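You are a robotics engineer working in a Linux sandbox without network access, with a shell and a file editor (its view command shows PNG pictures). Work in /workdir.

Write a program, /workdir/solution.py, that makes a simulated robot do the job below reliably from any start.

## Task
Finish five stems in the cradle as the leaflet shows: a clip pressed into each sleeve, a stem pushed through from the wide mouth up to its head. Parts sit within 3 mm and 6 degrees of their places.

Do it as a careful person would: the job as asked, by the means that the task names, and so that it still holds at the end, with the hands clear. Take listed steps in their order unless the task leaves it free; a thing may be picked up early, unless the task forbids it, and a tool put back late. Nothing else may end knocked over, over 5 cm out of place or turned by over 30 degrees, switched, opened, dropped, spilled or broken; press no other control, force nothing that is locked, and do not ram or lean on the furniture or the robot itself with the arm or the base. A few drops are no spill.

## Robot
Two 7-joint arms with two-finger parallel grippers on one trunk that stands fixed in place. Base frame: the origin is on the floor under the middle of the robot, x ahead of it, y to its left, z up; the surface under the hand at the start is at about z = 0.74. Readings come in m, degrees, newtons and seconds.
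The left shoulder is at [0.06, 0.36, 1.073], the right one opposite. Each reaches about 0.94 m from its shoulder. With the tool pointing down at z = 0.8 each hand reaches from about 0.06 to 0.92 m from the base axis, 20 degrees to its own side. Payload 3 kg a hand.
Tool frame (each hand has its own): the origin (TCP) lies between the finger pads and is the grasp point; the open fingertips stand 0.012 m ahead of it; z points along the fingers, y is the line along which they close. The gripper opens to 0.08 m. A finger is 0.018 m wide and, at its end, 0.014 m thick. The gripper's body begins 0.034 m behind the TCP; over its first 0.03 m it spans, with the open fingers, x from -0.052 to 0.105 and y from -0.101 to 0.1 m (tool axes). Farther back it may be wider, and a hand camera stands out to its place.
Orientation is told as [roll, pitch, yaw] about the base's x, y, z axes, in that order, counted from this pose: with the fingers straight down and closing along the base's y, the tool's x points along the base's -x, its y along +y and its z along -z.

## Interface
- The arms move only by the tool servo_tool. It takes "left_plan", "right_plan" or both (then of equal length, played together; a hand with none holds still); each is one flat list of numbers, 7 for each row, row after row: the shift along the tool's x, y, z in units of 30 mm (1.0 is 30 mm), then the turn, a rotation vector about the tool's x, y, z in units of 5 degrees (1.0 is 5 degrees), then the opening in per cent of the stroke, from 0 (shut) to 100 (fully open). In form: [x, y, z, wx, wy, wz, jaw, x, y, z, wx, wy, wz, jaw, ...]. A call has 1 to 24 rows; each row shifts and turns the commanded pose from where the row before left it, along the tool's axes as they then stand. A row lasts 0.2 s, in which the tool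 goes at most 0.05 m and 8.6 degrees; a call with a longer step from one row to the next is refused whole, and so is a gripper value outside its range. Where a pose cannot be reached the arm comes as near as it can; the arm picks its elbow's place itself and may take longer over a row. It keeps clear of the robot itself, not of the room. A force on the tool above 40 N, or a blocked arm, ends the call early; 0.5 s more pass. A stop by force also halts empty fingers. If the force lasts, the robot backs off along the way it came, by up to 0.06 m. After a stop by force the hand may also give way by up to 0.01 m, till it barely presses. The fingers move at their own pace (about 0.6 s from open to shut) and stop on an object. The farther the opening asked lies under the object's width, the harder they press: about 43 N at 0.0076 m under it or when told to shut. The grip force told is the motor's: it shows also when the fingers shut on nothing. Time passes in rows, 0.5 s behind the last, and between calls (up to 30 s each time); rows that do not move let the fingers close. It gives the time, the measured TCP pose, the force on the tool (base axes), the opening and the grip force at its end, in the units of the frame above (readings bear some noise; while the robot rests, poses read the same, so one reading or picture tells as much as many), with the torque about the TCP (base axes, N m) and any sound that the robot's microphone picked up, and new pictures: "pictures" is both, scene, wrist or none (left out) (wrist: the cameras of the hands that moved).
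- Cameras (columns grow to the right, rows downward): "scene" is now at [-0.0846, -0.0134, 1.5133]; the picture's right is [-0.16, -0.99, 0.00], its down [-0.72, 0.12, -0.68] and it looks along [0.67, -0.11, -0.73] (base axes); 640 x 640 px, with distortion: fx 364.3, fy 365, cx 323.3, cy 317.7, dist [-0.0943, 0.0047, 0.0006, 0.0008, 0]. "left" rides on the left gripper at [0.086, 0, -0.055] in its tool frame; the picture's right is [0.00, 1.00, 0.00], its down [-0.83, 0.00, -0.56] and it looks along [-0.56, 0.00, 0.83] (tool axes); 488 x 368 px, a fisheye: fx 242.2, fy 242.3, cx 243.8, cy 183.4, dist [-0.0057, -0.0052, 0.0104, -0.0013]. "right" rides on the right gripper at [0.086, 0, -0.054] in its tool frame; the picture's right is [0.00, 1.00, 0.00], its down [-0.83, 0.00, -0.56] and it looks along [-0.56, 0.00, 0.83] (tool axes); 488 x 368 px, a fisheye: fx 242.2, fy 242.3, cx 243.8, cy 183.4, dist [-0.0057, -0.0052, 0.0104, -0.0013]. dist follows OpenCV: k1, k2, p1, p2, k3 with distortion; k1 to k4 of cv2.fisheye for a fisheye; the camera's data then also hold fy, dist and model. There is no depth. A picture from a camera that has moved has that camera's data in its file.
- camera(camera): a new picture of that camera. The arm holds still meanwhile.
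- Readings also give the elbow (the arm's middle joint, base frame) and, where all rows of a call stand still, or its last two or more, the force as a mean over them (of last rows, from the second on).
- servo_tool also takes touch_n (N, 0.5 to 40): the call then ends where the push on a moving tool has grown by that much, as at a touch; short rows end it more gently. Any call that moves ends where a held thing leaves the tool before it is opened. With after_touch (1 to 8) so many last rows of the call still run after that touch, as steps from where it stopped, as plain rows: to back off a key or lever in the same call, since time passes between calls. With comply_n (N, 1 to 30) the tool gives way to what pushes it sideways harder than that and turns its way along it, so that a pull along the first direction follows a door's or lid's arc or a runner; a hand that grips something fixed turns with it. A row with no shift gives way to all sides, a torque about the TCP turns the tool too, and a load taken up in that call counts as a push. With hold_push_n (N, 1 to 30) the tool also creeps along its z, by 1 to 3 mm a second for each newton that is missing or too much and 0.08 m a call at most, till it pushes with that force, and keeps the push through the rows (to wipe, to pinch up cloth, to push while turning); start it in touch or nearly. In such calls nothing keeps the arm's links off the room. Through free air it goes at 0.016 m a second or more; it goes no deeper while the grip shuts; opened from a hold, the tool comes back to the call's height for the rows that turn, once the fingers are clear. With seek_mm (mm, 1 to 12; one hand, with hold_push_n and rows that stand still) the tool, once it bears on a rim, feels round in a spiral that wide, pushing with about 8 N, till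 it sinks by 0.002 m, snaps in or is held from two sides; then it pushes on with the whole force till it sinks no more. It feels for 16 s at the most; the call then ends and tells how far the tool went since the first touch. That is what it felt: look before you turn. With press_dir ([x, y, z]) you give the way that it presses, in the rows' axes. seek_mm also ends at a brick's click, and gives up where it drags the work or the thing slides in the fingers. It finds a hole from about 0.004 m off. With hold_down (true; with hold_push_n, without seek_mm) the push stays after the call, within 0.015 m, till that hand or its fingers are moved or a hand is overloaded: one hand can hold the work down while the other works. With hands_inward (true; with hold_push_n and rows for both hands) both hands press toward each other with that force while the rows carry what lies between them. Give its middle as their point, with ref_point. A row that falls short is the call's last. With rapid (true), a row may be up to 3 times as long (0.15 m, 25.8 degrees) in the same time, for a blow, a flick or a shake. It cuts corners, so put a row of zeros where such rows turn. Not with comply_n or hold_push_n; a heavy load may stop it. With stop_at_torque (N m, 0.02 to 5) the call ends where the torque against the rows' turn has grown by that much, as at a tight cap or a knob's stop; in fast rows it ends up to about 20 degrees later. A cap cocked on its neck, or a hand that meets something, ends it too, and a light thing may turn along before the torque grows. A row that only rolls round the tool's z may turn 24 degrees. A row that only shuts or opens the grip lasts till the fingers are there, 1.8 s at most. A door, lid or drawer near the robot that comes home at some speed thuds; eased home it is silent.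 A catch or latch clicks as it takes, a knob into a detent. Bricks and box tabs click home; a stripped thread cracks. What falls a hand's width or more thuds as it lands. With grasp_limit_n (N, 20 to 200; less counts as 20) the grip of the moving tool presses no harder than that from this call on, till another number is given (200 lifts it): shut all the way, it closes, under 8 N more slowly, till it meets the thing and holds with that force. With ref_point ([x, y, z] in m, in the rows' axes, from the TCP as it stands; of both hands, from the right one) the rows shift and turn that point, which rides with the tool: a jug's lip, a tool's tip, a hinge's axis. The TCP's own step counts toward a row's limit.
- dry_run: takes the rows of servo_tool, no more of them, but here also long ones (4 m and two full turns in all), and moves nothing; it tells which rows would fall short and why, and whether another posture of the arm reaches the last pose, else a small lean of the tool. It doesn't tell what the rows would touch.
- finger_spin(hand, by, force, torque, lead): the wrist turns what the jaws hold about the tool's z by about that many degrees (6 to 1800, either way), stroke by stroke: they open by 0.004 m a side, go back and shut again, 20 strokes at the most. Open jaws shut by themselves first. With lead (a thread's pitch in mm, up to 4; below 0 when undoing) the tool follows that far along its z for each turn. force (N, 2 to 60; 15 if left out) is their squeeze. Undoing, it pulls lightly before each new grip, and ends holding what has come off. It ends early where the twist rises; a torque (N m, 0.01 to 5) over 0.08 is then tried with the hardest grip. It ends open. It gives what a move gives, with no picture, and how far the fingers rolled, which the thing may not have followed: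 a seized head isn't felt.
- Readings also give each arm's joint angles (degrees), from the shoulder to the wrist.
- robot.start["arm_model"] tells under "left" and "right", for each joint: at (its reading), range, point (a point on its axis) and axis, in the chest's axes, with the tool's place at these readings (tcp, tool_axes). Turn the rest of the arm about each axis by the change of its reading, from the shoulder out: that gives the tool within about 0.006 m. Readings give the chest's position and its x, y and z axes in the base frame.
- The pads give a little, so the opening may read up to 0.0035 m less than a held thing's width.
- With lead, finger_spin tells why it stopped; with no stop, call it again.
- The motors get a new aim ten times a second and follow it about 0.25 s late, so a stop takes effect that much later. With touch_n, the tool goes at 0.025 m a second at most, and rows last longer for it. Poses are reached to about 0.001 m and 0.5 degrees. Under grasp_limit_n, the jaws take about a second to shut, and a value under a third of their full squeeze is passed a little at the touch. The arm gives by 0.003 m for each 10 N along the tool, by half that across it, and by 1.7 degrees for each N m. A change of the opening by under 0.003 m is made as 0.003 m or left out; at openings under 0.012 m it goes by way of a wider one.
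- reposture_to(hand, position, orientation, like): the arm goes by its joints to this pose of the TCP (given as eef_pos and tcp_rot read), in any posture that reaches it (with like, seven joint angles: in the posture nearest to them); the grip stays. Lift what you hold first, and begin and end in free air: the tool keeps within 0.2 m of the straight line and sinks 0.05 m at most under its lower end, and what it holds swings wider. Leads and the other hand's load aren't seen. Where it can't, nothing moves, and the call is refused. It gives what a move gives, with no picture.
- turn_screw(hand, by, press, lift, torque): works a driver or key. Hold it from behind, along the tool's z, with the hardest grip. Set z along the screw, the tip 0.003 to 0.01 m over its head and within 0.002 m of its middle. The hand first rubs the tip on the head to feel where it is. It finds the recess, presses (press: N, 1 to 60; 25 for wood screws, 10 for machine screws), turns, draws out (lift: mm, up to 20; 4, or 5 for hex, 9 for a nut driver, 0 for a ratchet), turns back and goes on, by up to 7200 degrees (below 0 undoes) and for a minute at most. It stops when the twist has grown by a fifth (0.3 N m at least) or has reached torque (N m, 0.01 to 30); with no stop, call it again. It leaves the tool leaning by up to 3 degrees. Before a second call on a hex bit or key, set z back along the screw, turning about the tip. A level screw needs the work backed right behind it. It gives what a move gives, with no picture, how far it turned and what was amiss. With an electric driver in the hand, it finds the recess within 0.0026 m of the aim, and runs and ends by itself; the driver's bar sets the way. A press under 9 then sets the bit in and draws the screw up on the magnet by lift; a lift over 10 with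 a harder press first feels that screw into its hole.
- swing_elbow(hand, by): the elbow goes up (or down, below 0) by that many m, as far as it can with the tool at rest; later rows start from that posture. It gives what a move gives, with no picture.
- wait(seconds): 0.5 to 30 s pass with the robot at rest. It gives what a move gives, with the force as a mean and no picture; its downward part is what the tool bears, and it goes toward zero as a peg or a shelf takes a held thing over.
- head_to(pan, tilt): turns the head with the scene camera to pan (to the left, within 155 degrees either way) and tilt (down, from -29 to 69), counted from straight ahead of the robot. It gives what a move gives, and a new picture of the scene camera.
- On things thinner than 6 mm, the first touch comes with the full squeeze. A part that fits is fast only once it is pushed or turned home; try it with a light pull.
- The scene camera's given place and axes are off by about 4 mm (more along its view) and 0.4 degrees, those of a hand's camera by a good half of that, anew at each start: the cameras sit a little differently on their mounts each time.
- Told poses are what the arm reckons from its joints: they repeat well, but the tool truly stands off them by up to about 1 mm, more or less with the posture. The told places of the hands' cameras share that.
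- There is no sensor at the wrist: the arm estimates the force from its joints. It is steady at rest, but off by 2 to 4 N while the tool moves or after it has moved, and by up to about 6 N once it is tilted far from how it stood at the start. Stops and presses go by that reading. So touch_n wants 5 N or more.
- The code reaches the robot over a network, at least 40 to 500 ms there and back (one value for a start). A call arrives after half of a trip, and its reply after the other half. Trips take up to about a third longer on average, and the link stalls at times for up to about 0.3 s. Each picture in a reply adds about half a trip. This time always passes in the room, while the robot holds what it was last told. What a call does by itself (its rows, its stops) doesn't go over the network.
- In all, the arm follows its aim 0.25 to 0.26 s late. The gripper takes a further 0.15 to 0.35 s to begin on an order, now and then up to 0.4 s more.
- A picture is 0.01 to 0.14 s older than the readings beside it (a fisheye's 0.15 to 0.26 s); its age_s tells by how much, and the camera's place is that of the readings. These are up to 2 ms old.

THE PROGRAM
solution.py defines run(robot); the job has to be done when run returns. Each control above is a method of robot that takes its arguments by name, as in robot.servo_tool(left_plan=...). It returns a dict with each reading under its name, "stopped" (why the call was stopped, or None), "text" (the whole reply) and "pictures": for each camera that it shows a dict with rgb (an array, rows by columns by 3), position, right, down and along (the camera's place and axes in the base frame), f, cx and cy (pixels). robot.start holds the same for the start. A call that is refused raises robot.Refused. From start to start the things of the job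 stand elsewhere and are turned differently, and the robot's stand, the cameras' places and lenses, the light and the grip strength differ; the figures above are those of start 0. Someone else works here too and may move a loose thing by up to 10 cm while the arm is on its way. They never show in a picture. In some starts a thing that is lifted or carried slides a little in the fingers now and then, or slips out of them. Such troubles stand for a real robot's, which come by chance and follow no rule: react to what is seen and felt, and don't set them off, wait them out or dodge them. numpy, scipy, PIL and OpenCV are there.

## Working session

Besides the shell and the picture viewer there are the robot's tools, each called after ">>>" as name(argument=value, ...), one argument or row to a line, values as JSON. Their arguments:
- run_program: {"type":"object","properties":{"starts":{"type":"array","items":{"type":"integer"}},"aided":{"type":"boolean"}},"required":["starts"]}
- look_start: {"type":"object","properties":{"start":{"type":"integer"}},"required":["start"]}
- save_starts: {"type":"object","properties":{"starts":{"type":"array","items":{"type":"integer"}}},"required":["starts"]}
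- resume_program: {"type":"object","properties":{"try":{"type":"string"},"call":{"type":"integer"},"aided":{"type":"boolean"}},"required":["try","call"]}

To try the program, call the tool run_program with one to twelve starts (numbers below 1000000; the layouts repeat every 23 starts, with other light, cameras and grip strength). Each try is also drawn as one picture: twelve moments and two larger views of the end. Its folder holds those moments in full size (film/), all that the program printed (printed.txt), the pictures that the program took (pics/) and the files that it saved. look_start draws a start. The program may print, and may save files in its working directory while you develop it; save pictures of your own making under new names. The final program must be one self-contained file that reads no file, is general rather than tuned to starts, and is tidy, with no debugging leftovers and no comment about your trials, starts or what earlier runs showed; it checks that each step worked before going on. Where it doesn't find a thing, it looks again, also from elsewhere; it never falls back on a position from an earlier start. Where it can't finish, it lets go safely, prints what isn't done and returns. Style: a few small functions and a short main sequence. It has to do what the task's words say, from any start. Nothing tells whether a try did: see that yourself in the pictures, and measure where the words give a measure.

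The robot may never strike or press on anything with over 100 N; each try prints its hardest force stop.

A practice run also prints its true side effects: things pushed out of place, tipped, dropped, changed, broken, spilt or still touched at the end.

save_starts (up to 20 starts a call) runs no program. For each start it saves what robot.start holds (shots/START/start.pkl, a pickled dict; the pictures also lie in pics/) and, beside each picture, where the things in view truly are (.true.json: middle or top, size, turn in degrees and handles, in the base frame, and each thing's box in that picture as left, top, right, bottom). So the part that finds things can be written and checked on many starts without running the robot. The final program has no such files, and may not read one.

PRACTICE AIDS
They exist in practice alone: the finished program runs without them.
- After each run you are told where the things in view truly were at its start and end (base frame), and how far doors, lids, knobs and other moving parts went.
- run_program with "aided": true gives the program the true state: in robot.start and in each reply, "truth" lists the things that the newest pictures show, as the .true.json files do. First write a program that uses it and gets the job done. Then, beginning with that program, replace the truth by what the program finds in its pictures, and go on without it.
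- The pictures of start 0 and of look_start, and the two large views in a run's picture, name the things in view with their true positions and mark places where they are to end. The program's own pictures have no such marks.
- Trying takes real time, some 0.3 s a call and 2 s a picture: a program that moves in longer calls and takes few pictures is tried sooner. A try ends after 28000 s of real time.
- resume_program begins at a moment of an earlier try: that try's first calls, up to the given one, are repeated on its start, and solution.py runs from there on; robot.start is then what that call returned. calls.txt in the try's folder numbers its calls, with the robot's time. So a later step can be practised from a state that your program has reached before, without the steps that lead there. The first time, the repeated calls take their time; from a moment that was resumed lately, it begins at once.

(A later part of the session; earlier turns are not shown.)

>>> run_program(
  starts=[0,1,2,3,4,5,6,7,8,9,10,11],
  aided=true,
)

```text
start 0: the program ran to its end; ended at 65 s after 32 calls; force stops 0; side effects: none; picture: runs/018_start0/film.png
truly, at the start (base frame, m): bare sleeve middle [0.587, 0.191, 0.748], turned 5.0 degrees; bare stem middle [0.7, -0.21, 0.755], turned 6.0 degrees; bare sleeve middle [0.587, 0.114, 0.748], turned 165.0 degrees; bare stem middle [0.702, -0.245, 0.755], turned 4.0 degrees; bare sleeve middle [0.849, 0.142, 0.748], turned -135.0 degrees; bare stem middle [0.704, -0.281, 0.755], turned 3.0 degrees; bare sleeve middle [0.725, 0.118, 0.748], turned -28.0 degrees; bare stem middle [0.706, -0.317, 0.755], turned 2.0 degrees; bare sleeve middle [0.795, 0.307, 0.748], turned 124.0 degrees; bare stem middle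 [0.708, -0.353, 0.755], turned 0.0 degrees; roller clip middle [0.708, 0.245, 0.742], turned -179.0 degrees; tied white cord middle [0.538, -0.235, 0.741]; tied white cord middle [0.539, -0.266, 0.741]; tied white cord middle [0.54, -0.301, 0.74]; tied white cord middle [0.541, -0.336, 0.74]; tied white cord middle [0.543, -0.368, 0.739]
truly, at the end (base frame, m): bare sleeve middle [0.587, 0.191, 0.748], turned 5.0 degrees; bare stem middle [0.7, -0.21, 0.755], turned 6.0 degrees; bare sleeve middle [0.587, 0.114, 0.748], turned 165.0 degrees; bare stem middle [0.702, -0.245, 0.755], turned 4.0 degrees; bare sleeve middle [0.849, 0.142, 0.748], turned -135.0 degrees; bare stem middle [0.704, -0.281, 0.755], turned 3.0 degrees; bare sleeve middle [0.725, 0.118, 0.748], turned -28.0 degrees; bare stem middle [0.706, -0.317, 0.755], turned 2.0 degrees; bare sleeve middle [0.795, 0.307, 0.748], turned 124.0 degrees; bare stem middle [0.708, -0.353, 0.755], turned 0.0 degrees; roller clip middle [0.708, 0.245, 0.742], turned -179.0 degrees; roller clip middle [0.652, -0.14, 0.742], turned -170.0 degrees; roller clip middle [0.743, -0.121, 0.742], turned -71.0 degrees; roller clip middle [0.644, -0.055, 0.742], turned 171.0 degrees; roller clip middle [0.805, 0.09, 0.742], turned -5.0 degrees; flat brown box lid flap middle [0.715, 0.413, 0.741], turned to 0.0 degrees (shut 90.0, open 0.0)
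truly, parts that move: flat brown box right lid wing turns from 90 (shut) to 0 (open) degrees: 0 at the start, 0 to 0 on the way, 0 at the end; flat brown box right back ear turns from 90 (shut) to 0 (open) degrees: 0 at the start, 0 to 0 on the way, 0 at the end; white tip turns from 0 (shut) to 90 (open) degrees: -7 at the start, -7 to 4 on the way, 4 at the end; white tip turns from 0 (shut) to 90 (open) degrees: 4 at the start, 4 to 4 on the way, 4 at the end; white tip turns from 0 (shut) to 90 (open) degrees: -7 at the start, -7 to -7 on the way, -7 at the end; white tip turns from 0 (shut) to 90 (open) degrees: 3 at the start, 3 to 3 on the way, 3 at the end; white tip turns from 0 (shut) to 90 (open) degrees: 8 at the start, 8 to 8 on the way, 8 at the end; flat brown box lid flap turns from 90 (shut) to 0 (open) degrees: 0 at the start, 0 to 0 on the way, 0 at the end

start 1: the program ran to its end; ended at 50 s after 32 calls; force stops 0; side effects: none; picture: runs/018_start1/film.png
truly, at the start (base frame, m): bare sleeve middle [0.703, 0.214, 0.748], turned -141.0 degrees; bare stem middle [0.747, -0.2, 0.755], turned -2.0 degrees; bare sleeve middle [0.74, 0.365, 0.748], turned -48.0 degrees; bare stem middle [0.744, -0.235, 0.755], turned -4.0 degrees; bare sleeve middle [0.85, 0.322, 0.748], turned -2.0 degrees; bare stem middle [0.741, -0.271, 0.755], turned -5.0 degrees; bare sleeve middle [0.589, 0.257, 0.748], turned -165.0 degrees; bare stem middle [0.738, -0.307, 0.755], turned -6.0 degrees; bare sleeve middle [0.823, 0.198, 0.748], turned -94.0 degrees; bare stem middle [0.735, -0.342, 0.755], turned -8.0 degrees; roller clip middle [0.594, 0.156, 0.742], turned 160.0 degrees; roller clip middle [0.629, -0.125, 0.742], turned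 143.0 degrees; tied white cord middle [0.579, -0.234, 0.745]; tied white cord middle [0.575, -0.269, 0.745]; tied white cord middle [0.583, -0.202, 0.745]; tied white cord middle [0.571, -0.304, 0.744]
truly, at the end (base frame, m): bare sleeve middle [0.703, 0.214, 0.748], turned -141.0 degrees; bare stem middle [0.747, -0.2, 0.755], turned -2.0 degrees; bare sleeve middle [0.74, 0.365, 0.748], turned -48.0 degrees; bare stem middle [0.744, -0.235, 0.755], turned -4.0 degrees; bare sleeve middle [0.85, 0.322, 0.748], turned -2.0 degrees; bare stem middle [0.741, -0.271, 0.755], turned -5.0 degrees; bare sleeve middle [0.589, 0.257, 0.748], turned -165.0 degrees; bare stem middle [0.738, -0.307, 0.755], turned -6.0 degrees; bare sleeve middle [0.823, 0.198, 0.748], turned -94.0 degrees; bare stem middle [0.735, -0.342, 0.755], turned -8.0 degrees; roller clip middle [0.594, 0.156, 0.742], turned 160.0 degrees; roller clip middle [0.629, -0.125, 0.742], turned 143.0 degrees; roller clip middle [0.815, -0.087, 0.742], turned -88.0 degrees; roller clip middle [0.856, 0.061, 0.75], turned -146.0 degrees; roller clip middle [0.761, 0.129, 0.75], turned 132.0 degrees; clip bar middle [0.597, 0.033, 0.746], turned -90.0 degrees
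truly, parts that move: flat brown box right lid wing turns from 90 (shut) to 0 (open) degrees: 0 at the start, 0 to 0 on the way, 0 at the end; flat brown box lid flap turns from 90 (shut) to 0 (open) degrees: 0 at the start, 0 to 0 on the way, 0 at the end; flat brown box right back ear turns from 90 (shut) to 0 (open) degrees: 0 at the start, 0 to 0 on the way, 0 at the end; flat brown box lid turns from 90 (shut) to 0 (open) degrees: 0 at the start, 0 to 0 on the way, 0 at the end; white tip turns from 0 (shut) to 90 (open) degrees: -7 at the start, -7 to 4 on the way, 4 at the end; white tip turns from 0 (shut) to 90 (open) degrees: 4 at the start, 4 to 4 on the way, 4 at the end; white tip turns from 0 (shut) to 90 (open) degrees: -7 at the start, -7 to -7 on the way, -7 at the end; flat brown box left lid wing turns from 90 (shut) to 0 (open) degrees: 0 at the start, 0 to 0 on the way, 0 at the end

start 2: the program ran to its end; ended at 52 s after 32 calls; force stops 0; side effects: none; picture: runs/018_start2/film.png
truly, at the start (base frame, m): bare sleeve middle [0.585, 0.289, 0.748], turned -20.0 degrees; bare stem middle [0.701, -0.081, 0.755], turned 19.0 degrees; bare sleeve middle [0.913, 0.423, 0.748], turned 54.0 degrees; bare stem middle [0.711, -0.115, 0.755], turned 17.0 degrees; bare sleeve middle [0.636, 0.45, 0.748], turned -141.0 degrees; bare stem middle [0.721, -0.149, 0.755], turned 16.0 degrees; bare sleeve middle [0.716, 0.28, 0.748], turned 165.0 degrees; bare stem middle [0.731, -0.184, 0.755], turned 15.0 degrees; bare sleeve middle [0.683, 0.376, 0.748], turned -169.0 degrees; bare stem middle [0.741, -0.218, 0.755], turned 13.0 degrees; roller clip middle [0.566, -0.016, 0.742], turned -7.0 degrees; roller clip middle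 [0.577, 0.017, 0.742], turned 49.0 degrees; tied white cord middle [0.557, -0.172, 0.744]; tied white cord middle [0.565, -0.206, 0.745]; tied white cord middle [0.549, -0.141, 0.744]; tied white cord middle [0.574, -0.24, 0.744]
truly, at the end (base frame, m): bare sleeve middle [0.585, 0.289, 0.748], turned -20.0 degrees; bare stem middle [0.701, -0.081, 0.755], turned 19.0 degrees; bare stem middle [0.711, -0.115, 0.755], turned 17.0 degrees; bare sleeve middle [0.636, 0.45, 0.748], turned -141.0 degrees; bare stem middle [0.721, -0.149, 0.755], turned 16.0 degrees; bare sleeve middle [0.716, 0.28, 0.748], turned 165.0 degrees; bare stem middle [0.731, -0.184, 0.755], turned 15.0 degrees; bare sleeve middle [0.683, 0.376, 0.748], turned -169.0 degrees; bare stem middle [0.741, -0.218, 0.755], turned 13.0 degrees; roller clip middle [0.715, 0.011, 0.742], turned 125.0 degrees; roller clip middle [0.834, 0.16, 0.75], turned -145.0 degrees; clip bar middle [0.597, 0.133, 0.746], turned -90.0 degrees; red washer middle [0.695, -0.565, 0.743], turned -90.0 degrees; white tip middle [0.809, -0.042, 0.755], turned to 4.0 degrees (shut 0.0, open 90.0); tied white cord middle [0.583, -0.272, 0.744]; flat brown box lid flap middle [0.715, 0.563, 0.741], turned to 0.0 degrees (shut 90.0, open 0.0)
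truly, parts that move: white tip turns from 0 (shut) to 90 (open) degrees: 4 at the start, -5 to 4 on the way, 4 at the end; white tip turns from 0 (shut) to 90 (open) degrees: -5 at the start, -5 to -5 on the way, -5 at the end; white tip turns from 0 (shut) to 90 (open) degrees: 8 at the start, 8 to 8 on the way, 8 at the end; flat brown box right lid wing turns from 90 (shut) to 0 (open) degrees: 0 at the start, 0 to 0 on the way, 0 at the end; flat brown box lid flap turns from 90 (shut) to 0 (open) degrees: 0 at the start, 0 to 0 on the way, 0 at the end

start 3: the program ran to its end; ended at 60 s after 32 calls; force stops 0; side effects: none; picture: runs/018_start3/film.png
truly, at the start (base frame, m): bare sleeve middle [0.741, 0.37, 0.748], turned -170.0 degrees; bare stem middle [0.741, -0.073, 0.755], turned -9.0 degrees; bare sleeve middle [0.606, 0.259, 0.748], turned 20.0 degrees; bare stem middle [0.733, -0.108, 0.755], turned -11.0 degrees; bare sleeve middle [0.669, 0.428, 0.748], turned -99.0 degrees; bare stem middle [0.726, -0.143, 0.755], turned -12.0 degrees; bare sleeve middle [0.652, 0.321, 0.748], turned 165.0 degrees; bare stem middle [0.719, -0.178, 0.755], turned -13.0 degrees; bare sleeve middle [0.79, 0.259, 0.748], turned 165.0 degrees; bare stem middle [0.712, -0.213, 0.755], turned -15.0 degrees; tied white cord middle [0.57, -0.086, 0.745]; tied white cord middle [0.562, -0.121, 0.744]; tied white cord middle [0.577, -0.055, 0.745]; tied white cord middle [0.554, -0.155, 0.743]; tied white cord middle [0.547, -0.186, 0.742]; clip bar middle [0.597, 0.083, 0.746], turned -90.0 degrees
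truly, at the end (base frame, m): bare sleeve middle [0.741, 0.37, 0.748], turned -170.0 degrees; bare stem middle [0.741, -0.073, 0.755], turned -9.0 degrees; bare sleeve middle [0.606, 0.259, 0.748], turned 20.0 degrees; bare stem middle [0.733, -0.108, 0.755], turned -11.0 degrees; bare sleeve middle [0.669, 0.428, 0.748], turned -99.0 degrees; bare stem middle [0.726, -0.143, 0.755], turned -12.0 degrees; bare sleeve middle [0.652, 0.321, 0.748], turned 165.0 degrees; bare stem middle [0.719, -0.178, 0.755], turned -13.0 degrees; bare sleeve middle [0.79, 0.259, 0.748], turned 165.0 degrees; bare stem middle [0.712, -0.213, 0.755], turned -15.0 degrees; roller clip middle [0.737, 0.127, 0.75], turned -12.0 degrees; roller clip middle [0.808, 0.094, 0.75], turned 151.0 degrees; roller clip middle [0.636, 0.21, 0.742], turned -68.0 degrees; clip bar middle [0.597, 0.083, 0.746], turned -90.0 degrees; tied white cord middle [0.577, -0.055, 0.745]; tied white cord middle [0.57, -0.086, 0.745]
truly, parts that move: flat brown box right lid wing turns from 90 (shut) to 0 (open) degrees: 0 at the start, 0 to 0 on the way, 0 at the end; flat brown box lid flap turns from 90 (shut) to 0 (open) degrees: 0 at the start, 0 to 0 on the way, 0 at the end; white tip turns from 0 (shut) to 90 (open) degrees: -5 at the start, -5 to 4 on the way, 4 at the end; white tip turns from 0 (shut) to 90 (open) degrees: 4 at the start, 4 to 4 on the way, 4 at the end; white tip turns from 0 (shut) to 90 (open) degrees: -7 at the start, -7 to -7 on the way, -7 at the end; white tip turns from 0 (shut) to 90 (open) degrees: 3 at the start, 3 to 3 on the way, 3 at the end; white tip turns from 0 (shut) to 90 (open) degrees: 8 at the start, 8 to 8 on the way, 8 at the end; white tip turns from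 0 (shut) to 90 (open) degrees: -5 at the start, -5 to -5 on the way, -5 at the end

start 4: the program ran to its end; ended at 48 s after 32 calls; force stops 0; side effects: none; picture: runs/018_start4/film.png
truly, at the start (base frame, m): bare sleeve middle [0.612, 0.29, 0.748], turned 143.0 degrees; bare stem middle [0.794, -0.162, 0.755], turned -6.0 degrees; bare sleeve middle [0.549, -0.072, 0.748], turned 87.0 degrees; bare stem middle [0.788, -0.197, 0.755], turned -8.0 degrees; bare sleeve middle [0.617, 0.191, 0.748], turned -8.0 degrees; bare stem middle [0.783, -0.233, 0.755], turned -9.0 degrees; bare sleeve middle [0.858, 0.134, 0.748], turned 154.0 degrees; bare stem middle [0.777, -0.268, 0.755], turned -10.0 degrees; bare sleeve middle [0.845, 0.253, 0.748], turned -103.0 degrees; bare stem middle [0.772, -0.304, 0.755], turned -12.0 degrees; roller clip middle [0.592, 0.115, 0.742], turned -10.0 degrees; roller clip middle [0.662, -0.006, 0.75], turned -22.0 degrees; roller clip middle [0.644, -0.145, 0.744], turned 70.0 degrees; tied white cord middle [0.618, -0.219, 0.745]; tied white cord middle [0.624, -0.185, 0.745]; tied white cord middle [0.611, -0.254, 0.744]
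truly, at the end (base frame, m): bare sleeve middle [0.612, 0.29, 0.748], turned 143.0 degrees; bare stem middle [0.794, -0.162, 0.755], turned -6.0 degrees; bare sleeve middle [0.549, -0.072, 0.748], turned 87.0 degrees; bare stem middle [0.788, -0.197, 0.755], turned -8.0 degrees; bare sleeve middle [0.617, 0.191, 0.748], turned -8.0 degrees; bare stem middle [0.783, -0.233, 0.755], turned -9.0 degrees; bare sleeve middle [0.786, 0.155, 0.748], turned 154.0 degrees; bare stem middle [0.777, -0.268, 0.755], turned -10.0 degrees; bare sleeve middle [0.845, 0.253, 0.748], turned -103.0 degrees; bare stem middle [0.772, -0.304, 0.755], turned -12.0 degrees; roller clip middle [0.592, 0.115, 0.742], turned -10.0 degrees; roller clip middle [0.777, 0.23, 0.742], turned 60.0 degrees; roller clip middle [0.719, 0.213, 0.742], turned 83.0 degrees; roller clip middle [0.662, -0.006, 0.75], turned -22.0 degrees; roller clip middle [0.644, -0.145, 0.744], turned 70.0 degrees; clip bar middle [0.597, -0.017, 0.746], turned -90.0 degrees
truly, parts that move: flat brown box right lid wing turns from 90 (shut) to 0 (open) degrees: 0 at the start, 0 to 0 on the way, 0 at the end; flat brown box right back ear turns from 90 (shut) to 0 (open) degrees: 0 at the start, 0 to 0 on the way, 0 at the end; flat brown box lid turns from 90 (shut) to 0 (open) degrees: 0 at the start, 0 to 0 on the way, 0 at the end; white tip turns from 0 (shut) to 90 (open) degrees: 4 at the start, -7 to 4 on the way, -7 at the end; white tip turns from 0 (shut) to 90 (open) degrees: -7 at the start, -7 to -7 on the way, -7 at the end; white tip turns from 0 (shut) to 90 (open) degrees: 3 at the start, 3 to 3 on the way, 3 at the end; flat brown box lid flap turns from 90 (shut) to 0 (open) degrees: 0 at the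 start, 0 to 0 on the way, 0 at the end

start 5: the program ran to its end; ended at 49 s after 32 calls; force stops 0; side effects: none; picture: runs/018_start5/film.png
truly, at the start (base frame, m): bare sleeve middle [0.719, 0.22, 0.748], turned -178.0 degrees; bare stem middle [0.666, -0.157, 0.755], turned 2.0 degrees; bare sleeve middle [0.874, 0.272, 0.748], turned -33.0 degrees; bare stem middle [0.666, -0.193, 0.755], turned 0.0 degrees; bare sleeve middle [0.703, 0.283, 0.748], turned 90.0 degrees; bare stem middle [0.665, -0.229, 0.755], turned -1.0 degrees; bare sleeve middle [0.583, 0.27, 0.748], turned -74.0 degrees; bare stem middle [0.665, -0.265, 0.755], turned -2.0 degrees; bare sleeve middle [0.783, 0.323, 0.748], turned 39.0 degrees; bare stem middle [0.665, -0.3, 0.755], turned -4.0 degrees; roller clip middle [0.658, 0.263, 0.742], turned 169.0 degrees; roller clip middle [0.629, 0.289, 0.742], turned 110.0 degrees; roller clip middle [0.644, 0.205, 0.742], turned -33.0 degrees; stem rest middle [0.679, -0.229, 0.746], turned -91.0 degrees; tied white cord middle [0.514, -0.169, 0.722]; tied white cord middle [0.515, -0.2, 0.72]
truly, at the end (base frame, m): bare sleeve middle [0.719, 0.22, 0.748], turned -178.0 degrees; bare stem middle [0.666, -0.157, 0.755], turned 2.0 degrees; bare sleeve middle [0.874, 0.272, 0.748], turned -33.0 degrees; bare stem middle [0.666, -0.193, 0.755], turned 0.0 degrees; bare sleeve middle [0.703, 0.283, 0.748], turned 90.0 degrees; bare stem middle [0.665, -0.229, 0.755], turned -1.0 degrees; bare sleeve middle [0.583, 0.27, 0.748], turned -74.0 degrees; bare stem middle [0.665, -0.265, 0.755], turned -2.0 degrees; bare sleeve middle [0.783, 0.323, 0.748], turned 39.0 degrees; bare stem middle [0.665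, -0.3, 0.755], turned -4.0 degrees; roller clip middle [0.881, 0.214, 0.742], turned 41.0 degrees; roller clip middle [0.658, 0.263, 0.742], turned 169.0 degrees; roller clip middle [0.629, 0.289, 0.742], turned 110.0 degrees; roller clip middle [0.744, 0.259, 0.742], turned 173.0 degrees; roller clip middle [0.644, 0.205, 0.742], turned -33.0 degrees; clip bar middle [0.597, 0.083, 0.746], turned -90.0 degrees
truly, parts that move: flat brown box right lid wing turns from 90 (shut) to 0 (open) degrees: 0 at the start, 0 to 0 on the way, 0 at the end; flat brown box lid flap turns from 90 (shut) to 0 (open) degrees: 0 at the start, 0 to 0 on the way, 0 at the end; white tip turns from 0 (shut) to 90 (open) degrees: 8 at the start, 8 to 8 on the way, 8 at the end; white tip turns from 0 (shut) to 90 (open) degrees: 3 at the start, 3 to 3 on the way, 3 at the end; white tip turns from 0 (shut) to 90 (open) degrees: -7 at the start, -7 to -7 on the way, -7 at the end; white tip turns from 0 (shut) to 90 (open) degrees: 4 at the start, 4 to 4 on the way, 4 at the end; white tip turns from 0 (shut) to 90 (open) degrees: 4 at the start, 4 to 4 on the way, 4 at the end; white tip turns from 0 (shut) to 90 (open) degrees: -5 at the start, -5 to -5 on the way, -5 at the end

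start 6: the program ran to its end; ended at 62 s after 32 calls; force stops 0; side effects: none; picture: runs/018_start6/film.png
truly, at the start (base frame, m): bare sleeve middle [0.741, 0.288, 0.748], turned 89.0 degrees; bare stem middle [0.754, -0.134, 0.755], turned 11.0 degrees; bare sleeve middle [0.635, -0.067, 0.748], turned 175.0 degrees; bare stem middle [0.759, -0.17, 0.755], turned 9.0 degrees; bare sleeve middle [0.67, 0.366, 0.748], turned 70.0 degrees; bare stem middle [0.764, -0.205, 0.755], turned 8.0 degrees; bare sleeve middle [0.804, 0.25, 0.748], turned -68.0 degrees; bare stem middle [0.769, -0.241, 0.755], turned 7.0 degrees; bare sleeve middle [0.794, 0.435, 0.748], turned -58.0 degrees; bare stem middle [0.774, -0.276, 0.755], turned 5.0 degrees; roller clip middle [0.644, 0.291, 0.742], turned -80.0 degrees; roller clip middle [0.57, 0.223, 0.742], turned -121.0 degrees; roller clip middle [0.657, 0.086, 0.75], turned -87.0 degrees; tied white cord middle [0.598, -0.205, 0.745]; tied white cord middle [0.594, -0.173, 0.745]; tied white cord middle [0.602, -0.24, 0.745]
truly, at the end (base frame, m): bare sleeve middle [0.741, 0.288, 0.748], turned 89.0 degrees; bare stem middle [0.754, -0.134, 0.755], turned 11.0 degrees; bare sleeve middle [0.635, -0.067, 0.748], turned 175.0 degrees; bare stem middle [0.759, -0.17, 0.755], turned 9.0 degrees; bare sleeve middle [0.67, 0.366, 0.748], turned 70.0 degrees; bare stem middle [0.764, -0.205, 0.755], turned 8.0 degrees; bare stem middle [0.769, -0.241, 0.755], turned 7.0 degrees; bare stem middle [0.774, -0.276, 0.755], turned 5.0 degrees; roller clip middle [0.644, 0.291, 0.742], turned -80.0 degrees; roller clip middle [0.881, -0.051, 0.742], turned 133.0 degrees; roller clip middle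 [0.57, 0.223, 0.742], turned -121.0 degrees; roller clip middle [0.657, 0.086, 0.75], turned -87.0 degrees; clip bar middle [0.597, 0.083, 0.746], turned -90.0 degrees; tied white cord middle [0.61, -0.307, 0.744]; red washer middle [0.695, -0.615, 0.743], turned -90.0 degrees; tied white cord middle [0.606, -0.275, 0.744]
truly, parts that move: flat brown box right lid wing turns from 90 (shut) to 0 (open) degrees: 0 at the start, 0 to 0 on the way, 0 at the end; white tip turns from 0 (shut) to 90 (open) degrees: -7 at the start, -7 to -7 on the way, -7 at the end; white tip turns from 0 (shut) to 90 (open) degrees: 3 at the start, 3 to 3 on the way, 3 at the end; white tip turns from 0 (shut) to 90 (open) degrees: 4 at the start, 4 to 4 on the way, 4 at the end; white tip turns from 0 (shut) to 90 (open) degrees: 4 at the start, 4 to 4 on the way, 4 at the end; white tip turns from 0 (shut) to 90 (open) degrees: 8 at the start, 8 to 8 on the way, 8 at the end; white tip turns from 0 (shut) to 90 (open) degrees: -5 at the start, -5 to -5 on the way, -5 at the end; flat brown box lid flap turns from 90 (shut) to 0 (open) degrees: 0 at the start, 0 to 0 on the way, 0 at the end

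start 7: the program ran to its end; ended at 49 s after 32 calls; force stops 0; side effects: none; picture: runs/018_start7/film.png
truly, at the start (base frame, m): bare sleeve middle [0.587, 0.194, 0.748], turned -115.0 degrees; bare stem middle [0.745, -0.116, 0.755], turned -5.0 degrees; bare sleeve middle [0.69, 0.248, 0.748], turned -95.0 degrees; bare stem middle [0.74, -0.151, 0.755], turned -7.0 degrees; bare sleeve middle [0.811, 0.246, 0.748], turned 70.0 degrees; bare stem middle [0.735, -0.187, 0.755], turned -8.0 degrees; bare sleeve middle [0.667, 0.361, 0.748], turned -167.0 degrees; bare stem middle [0.729, -0.222, 0.755], turned -9.0 degrees; bare sleeve middle [0.757, 0.347, 0.748], turned -43.0 degrees; bare stem middle [0.724, -0.257, 0.755], turned -11.0 degrees; roller clip middle [0.675, 0.186, 0.742], turned -69.0 degrees; roller clip middle [0.764, 0.234, 0.742], turned -169.0 degrees; roller clip middle [0.555, 0.07, 0.742], turned 71.0 degrees; roller clip middle [0.646, 0.04, 0.742], turned -132.0 degrees; tied white cord middle [0.563, -0.208, 0.744]; tied white cord middle [0.558, -0.24, 0.744]
truly, at the end (base frame, m): bare sleeve middle [0.587, 0.194, 0.748], turned -115.0 degrees; bare stem middle [0.745, -0.116, 0.755], turned -5.0 degrees; bare sleeve middle [0.69, 0.248, 0.748], turned -95.0 degrees; bare stem middle [0.74, -0.151, 0.755], turned -7.0 degrees; bare sleeve middle [0.811, 0.246, 0.748], turned 70.0 degrees; bare stem middle [0.735, -0.187, 0.755], turned -8.0 degrees; bare sleeve middle [0.667, 0.361, 0.748], turned -167.0 degrees; bare stem middle [0.729, -0.222, 0.755], turned -9.0 degrees; bare sleeve middle [0.757, 0.347, 0.748], turned -43.0 degrees; bare stem middle [0.724, -0.257, 0.755], turned -11.0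 degrees; roller clip middle [0.675, 0.186, 0.742], turned -69.0 degrees; roller clip middle [0.764, 0.234, 0.742], turned -169.0 degrees; roller clip middle [0.555, 0.07, 0.742], turned 71.0 degrees; roller clip middle [0.646, 0.04, 0.742], turned -132.0 degrees; clip bar middle [0.597, 0.033, 0.746], turned -90.0 degrees; tied white cord middle [0.581, -0.108, 0.745]
truly, parts that move: white tip turns from 0 (shut) to 90 (open) degrees: 4 at the start, 4 to 4 on the way, 4 at the end; white tip turns from 0 (shut) to 90 (open) degrees: 4 at the start, 4 to 4 on the way, 4 at the end; white tip turns from 0 (shut) to 90 (open) degrees: -7 at the start, -7 to -7 on the way, -7 at the end; white tip turns from 0 (shut) to 90 (open) degrees: 3 at the start, 3 to 3 on the way, 3 at the end; white tip turns from 0 (shut) to 90 (open) degrees: 8 at the start, 8 to 8 on the way, 8 at the end; flat brown box right lid wing turns from 90 (shut) to 0 (open) degrees: 0 at the start, 0 to 0 on the way, 0 at the end; flat brown box lid flap turns from 90 (shut) to 0 (open) degrees: 0 at the start, 0 to 0 on the way, 0 at the end; flat brown box right back ear turns from 90 (shut) to 0 (open) degrees: 0 at the start, 0 to 0 on the way, 0 at the end

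start 8: the program ran to its end; ended at 48 s after 32 calls; force stops 0; side effects: none; picture: runs/018_start8/film.png
truly, at the start (base frame, m): bare sleeve middle [0.606, 0.125, 0.748], turned -49.0 degrees; bare stem middle [0.82, -0.242, 0.755], turned -15.0 degrees; bare sleeve middle [0.685, 0.191, 0.748], turned 92.0 degrees; bare stem middle [0.808, -0.276, 0.755], turned -17.0 degrees; bare sleeve middle [0.816, 0.138, 0.748], turned -48.0 degrees; bare stem middle [0.797, -0.31, 0.755], turned -18.0 degrees; bare sleeve middle [0.742, 0.187, 0.748], turned -119.0 degrees; bare stem middle [0.786, -0.344, 0.755], turned -19.0 degrees; bare sleeve middle [0.764, 0.306, 0.748], turned 101.0 degrees; bare stem middle [0.775, -0.378, 0.755], turned -21.0 degrees; roller clip middle [0.671, -0.219, 0.742], turned -113.0 degrees; clip bar middle [0.597, -0.017, 0.746], turned -90.0 degrees; tied white cord middle [0.625, -0.302, 0.744]; tied white cord middle [0.614, -0.332, 0.744]; tied white cord middle [0.637, -0.269, 0.745]; tied white cord middle [0.649, -0.236, 0.745]
truly, at the end (base frame, m): bare sleeve middle [0.606, 0.125, 0.748], turned -49.0 degrees; bare stem middle [0.82, -0.242, 0.755], turned -15.0 degrees; bare sleeve middle [0.685, 0.191, 0.748], turned 92.0 degrees; bare stem middle [0.808, -0.276, 0.755], turned -17.0 degrees; bare sleeve middle [0.816, 0.138, 0.748], turned -48.0 degrees; bare stem middle [0.797, -0.31, 0.755], turned -18.0 degrees; bare sleeve middle [0.742, 0.187, 0.748], turned -119.0 degrees; bare stem middle [0.786, -0.344, 0.755], turned -19.0 degrees; bare sleeve middle [0.764, 0.306, 0.748], turned 101.0 degrees; bare stem middle [0.775, -0.378, 0.755], turned -21.0 degrees; roller clip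 middle [0.706, 0.007, 0.75], turned -143.0 degrees; roller clip middle [0.786, 0.029, 0.75], turned -54.0 degrees; roller clip middle [0.641, -0.075, 0.742], turned -52.0 degrees; flat brown box lid flap middle [0.715, 0.413, 0.741], turned to 0.0 degrees (shut 90.0, open 0.0); flat brown box lid middle [0.715, 0.504, 0.741], turned to 0.0 degrees (shut 90.0, open 0.0); flat brown box left lid wing middle [0.815, 0.501, 0.741], turned to 0.0 degrees (shut 90.0, open 0.0)
truly, parts that move: flat brown box right lid wing turns from 90 (shut) to 0 (open) degrees: 0 at the start, 0 to 0 on the way, 0 at the end; flat brown box right back ear turns from 90 (shut) to 0 (open) degrees: 0 at the start, 0 to 0 on the way, 0 at the end; flat brown box lid turns from 90 (shut) to 0 (open) degrees: 0 at the start, 0 to 0 on the way, 0 at the end; flat brown box lid flap turns from 90 (shut) to 0 (open) degrees: 0 at the start, 0 to 0 on the way, 0 at the end; flat brown box back wall turns from 90 (shut) to 0 (open) degrees: -0 at the start, -0 to -0 on the way, -0 at the end; white tip turns from 0 (shut) to 90 (open) degrees: 4 at the start, 4 to 4 on the way, 4 at the end; flat brown box left lid wing turns from 90 (shut) to 0 (open) degrees: 0 at the start, 0 to 0 on the way, 0 at the end

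start 9: the program ran to its end; ended at 53 s after 32 calls; force stops 0; side effects: none; picture: runs/018_start9/film.png
truly, at the start (base frame, m): bare sleeve middle [0.649, 0.406, 0.748], turned 54.0 degrees; bare stem middle [0.755, -0.111, 0.755], turned -21.0 degrees; bare sleeve middle [0.693, 0.273, 0.748], turned -95.0 degrees; bare stem middle [0.74, -0.144, 0.755], turned -23.0 degrees; bare sleeve middle [0.798, 0.28, 0.748], turned -102.0 degrees; bare stem middle [0.726, -0.176, 0.755], turned -24.0 degrees; bare sleeve middle [0.605, 0.258, 0.748], turned -23.0 degrees; bare stem middle [0.711, -0.209, 0.755], turned -25.0 degrees; bare sleeve middle [0.859, 0.231, 0.748], turned -86.0 degrees; bare stem middle [0.696, -0.242, 0.755], turned -27.0 degrees; roller clip middle [0.649, 0.181, 0.742], turned 78.0 degrees; roller clip middle [0.615, -0.046, 0.742], turned 98.0 degrees; tied white cord middle [0.555, -0.15, 0.744]; tied white cord middle [0.542, -0.179, 0.74]; stem rest middle [0.738, -0.182, 0.746], turned -114.0 degrees; tied white cord middle [0.57, -0.119, 0.744]
truly, at the end (base frame, m): bare sleeve middle [0.649, 0.406, 0.748], turned 54.0 degrees; bare stem middle [0.755, -0.111, 0.755], turned -21.0 degrees; bare sleeve middle [0.693, 0.273, 0.748], turned -95.0 degrees; bare stem middle [0.74, -0.144, 0.755], turned -23.0 degrees; bare sleeve middle [0.798, 0.28, 0.748], turned -102.0 degrees; bare stem middle [0.726, -0.176, 0.755], turned -24.0 degrees; bare sleeve middle [0.605, 0.258, 0.748], turned -23.0 degrees; bare stem middle [0.711, -0.209, 0.755], turned -25.0 degrees; bare sleeve middle [0.859, 0.231, 0.748], turned -86.0 degrees; bare stem middle [0.696, -0.242, 0.755], turned -27.0 degrees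; roller clip middle [0.717, 0.086, 0.75], turned 7.0 degrees; roller clip middle [0.692, 0.084, 0.75], turned 83.0 degrees; roller clip middle [0.649, 0.181, 0.742], turned 78.0 degrees; roller clip middle [0.767, 0.084, 0.75], turned -67.0 degrees; clip bar middle [0.597, 0.083, 0.746], turned -90.0 degrees; tied white cord middle [0.6, -0.059, 0.745]
truly, parts that move: flat brown box right lid wing turns from 90 (shut) to 0 (open) degrees: 0 at the start, 0 to 0 on the way, 0 at the end; white tip turns from 0 (shut) to 90 (open) degrees: -5 at the start, -5 to -5 on the way, -5 at the end; white tip turns from 0 (shut) to 90 (open) degrees: 8 at the start, 8 to 8 on the way, 8 at the end; white tip turns from 0 (shut) to 90 (open) degrees: 3 at the start, 3 to 3 on the way, 3 at the end; white tip turns from 0 (shut) to 90 (open) degrees: 4 at the start, 4 to 4 on the way, 4 at the end; white tip turns from 0 (shut) to 90 (open) degrees: 4 at the start, 4 to 4 on the way, 4 at the end; white tip turns from 0 (shut) to 90 (open) degrees: -7 at the start, -7 to -7 on the way, -7 at the end; flat brown box lid flap turns from 90 (shut) to 0 (open) degrees: 0 at the start, 0 to 0 on the way, 0 at the end

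start 10: the program ran to its end; ended at 49 s after 32 calls; force stops 0; side effects: none; picture: runs/018_start10/film.png
truly, at the start (base frame, m): bare sleeve middle [0.617, 0.18, 0.748], turned -17.0 degrees; bare stem middle [0.785, -0.255, 0.755], turned 5.0 degrees; bare sleeve middle [0.692, 0.188, 0.748], turned -97.0 degrees; bare stem middle [0.787, -0.291, 0.755], turned 3.0 degrees; bare sleeve middle [0.775, 0.286, 0.748], turned 81.0 degrees; bare stem middle [0.788, -0.327, 0.755], turned 2.0 degrees; bare sleeve middle [0.631, 0.285, 0.748], turned -14.0 degrees; bare stem middle [0.789, -0.363, 0.755], turned 1.0 degrees; bare sleeve middle [0.867, 0.193, 0.748], turned 121.0 degrees; bare stem middle [0.791, -0.398, 0.755], turned -1.0 degrees; roller clip middle [0.595, -0.14, 0.742], turned -33.0 degrees; tied white cord middle [0.623, -0.278, 0.745]; tied white cord middle [0.623, -0.31, 0.745]; tied white cord middle [0.623, -0.345, 0.745]; tied white cord middle [0.624, -0.38, 0.744]; tied white cord middle [0.624, -0.412, 0.744]
truly, at the end (base frame, m): bare sleeve middle [0.617, 0.18, 0.748], turned -17.0 degrees; bare stem middle [0.785, -0.255, 0.755], turned 5.0 degrees; bare sleeve middle [0.692, 0.188, 0.748], turned -97.0 degrees; bare stem middle [0.787, -0.291, 0.755], turned 3.0 degrees; bare sleeve middle [0.775, 0.286, 0.748], turned 81.0 degrees; bare stem middle [0.788, -0.327, 0.755], turned 2.0 degrees; bare sleeve middle [0.631, 0.285, 0.748], turned -14.0 degrees; bare stem middle [0.789, -0.363, 0.755], turned 1.0 degrees; bare sleeve middle [0.867, 0.193, 0.748], turned 121.0 degrees; bare stem middle [0.791, -0.398, 0.755], turned -1.0 degrees; roller clip middle [0.595, -0.14, 0.742], turned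 -33.0 degrees; roller clip middle [0.597, 0.137, 0.742], turned -74.0 degrees; roller clip middle [0.744, -0.141, 0.742], turned 172.0 degrees; roller clip middle [0.783, 0.131, 0.742], turned -94.0 degrees; clip bar middle [0.597, -0.017, 0.746], turned -90.0 degrees; tied white cord middle [0.624, -0.412, 0.744]
truly, parts that move: flat brown box right lid wing turns from 90 (shut) to 0 (open) degrees: 0 at the start, 0 to 0 on the way, 0 at the end; flat brown box right back ear turns from 90 (shut) to 0 (open) degrees: 0 at the start, 0 to 0 on the way, 0 at the end; flat brown box lid turns from 90 (shut) to 0 (open) degrees: 0 at the start, 0 to 0 on the way, 0 at the end; flat brown box lid flap turns from 90 (shut) to 0 (open) degrees: 0 at the start, 0 to 0 on the way, 0 at the end; flat brown box back wall turns from 90 (shut) to 0 (open) degrees: -0 at the start, -0 to -0 on the way, -0 at the end; white tip turns from 0 (shut) to 90 (open) degrees: 4 at the start, 4 to 4 on the way, 4 at the end; white tip turns from 0 (shut) to 90 (open) degrees: 4 at the start, 4 to 4 on the way, 4 at the end; white tip turns from 0 (shut) to 90 (open) degrees: -7 at the start, -7 to -7 on the way, -7 at the end

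start 11: the program ran to its end; ended at 49 s after 32 calls; force stops 0; side effects: none; picture: runs/018_start11/film.png
truly, at the start (base frame, m): bare sleeve middle [0.766, 0.336, 0.748], turned -93.0 degrees; bare stem middle [0.789, -0.151, 0.755], turned -4.0 degrees; bare sleeve middle [0.847, 0.326, 0.748], turned 51.0 degrees; bare stem middle [0.784, -0.187, 0.755], turned -6.0 degrees; bare sleeve middle [0.59, 0.34, 0.748], turned 36.0 degrees; bare stem middle [0.78, -0.222, 0.755], turned -7.0 degrees; bare sleeve middle [0.732, 0.261, 0.748], turned 19.0 degrees; bare stem middle [0.776, -0.258, 0.755], turned -8.0 degrees; bare sleeve middle [0.882, 0.213, 0.748], turned 128.0 degrees; bare stem middle [0.772, -0.293, 0.755], turned -10.0 degrees; roller clip middle [0.648, 0.288, 0.742], turned -7.0 degrees; roller clip middle [0.563, 0.155, 0.742], turned 100.0 degrees; tied white cord middle [0.625, -0.148, 0.745]; tied white cord middle [0.62, -0.179, 0.745]; tied white cord middle [0.615, -0.214, 0.745]; tied white cord middle [0.61, -0.249, 0.744]
truly, at the end (base frame, m): bare sleeve middle [0.766, 0.336, 0.748], turned -93.0 degrees; bare stem middle [0.789, -0.151, 0.755], turned -4.0 degrees; bare sleeve middle [0.847, 0.326, 0.748], turned 51.0 degrees; bare stem middle [0.784, -0.187, 0.755], turned -6.0 degrees; bare sleeve middle [0.59, 0.34, 0.748], turned 36.0 degrees; bare stem middle [0.78, -0.222, 0.755], turned -7.0 degrees; bare sleeve middle [0.732, 0.261, 0.748], turned 19.0 degrees; bare stem middle [0.776, -0.258, 0.755], turned -8.0 degrees; bare sleeve middle [0.882, 0.213, 0.748], turned 128.0 degrees; bare stem middle [0.772, -0.293, 0.755], turned -10.0 degrees; roller clip middle [0.746, 0.119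, 0.75], turned -27.0 degrees; roller clip middle [0.66, 0.249, 0.742], turned 69.0 degrees; roller clip middle [0.648, 0.288, 0.742], turned -7.0 degrees; roller clip middle [0.563, 0.155, 0.742], turned 100.0 degrees; roller clip middle [0.748, -0.048, 0.742], turned -136.0 degrees; clip bar middle [0.597, 0.083, 0.746], turned -90.0 degrees
truly, parts that move: flat brown box right lid wing turns from 90 (shut) to 0 (open) degrees: 0 at the start, 0 to 0 on the way, 0 at the end; white tip turns from 0 (shut) to 90 (open) degrees: 4 at the start, 4 to 4 on the way, 4 at the end; white tip turns from 0 (shut) to 90 (open) degrees: 4 at the start, 4 to 4 on the way, 4 at the end; white tip turns from 0 (shut) to 90 (open) degrees: -7 at the start, -7 to -7 on the way, -7 at the end; white tip turns from 0 (shut) to 90 (open) degrees: 3 at the start, 3 to 3 on the way, 3 at the end; white tip turns from 0 (shut) to 90 (open) degrees: 8 at the start, 8 to 8 on the way, 8 at the end; flat brown box lid flap turns from 90 (shut) to 0 (open) degrees: 0 at the start, 0 to 0 on the way, 0 at the end; flat brown box lid turns from 90 (shut) to 0 (open) degrees: 0 at the start, 0 to 0 on the way, 0 at the end
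```

```bash
cd /workdir; cat runs/018*/printed.txt | cut -c1-300 | head -20
```

```text
(no output)
```

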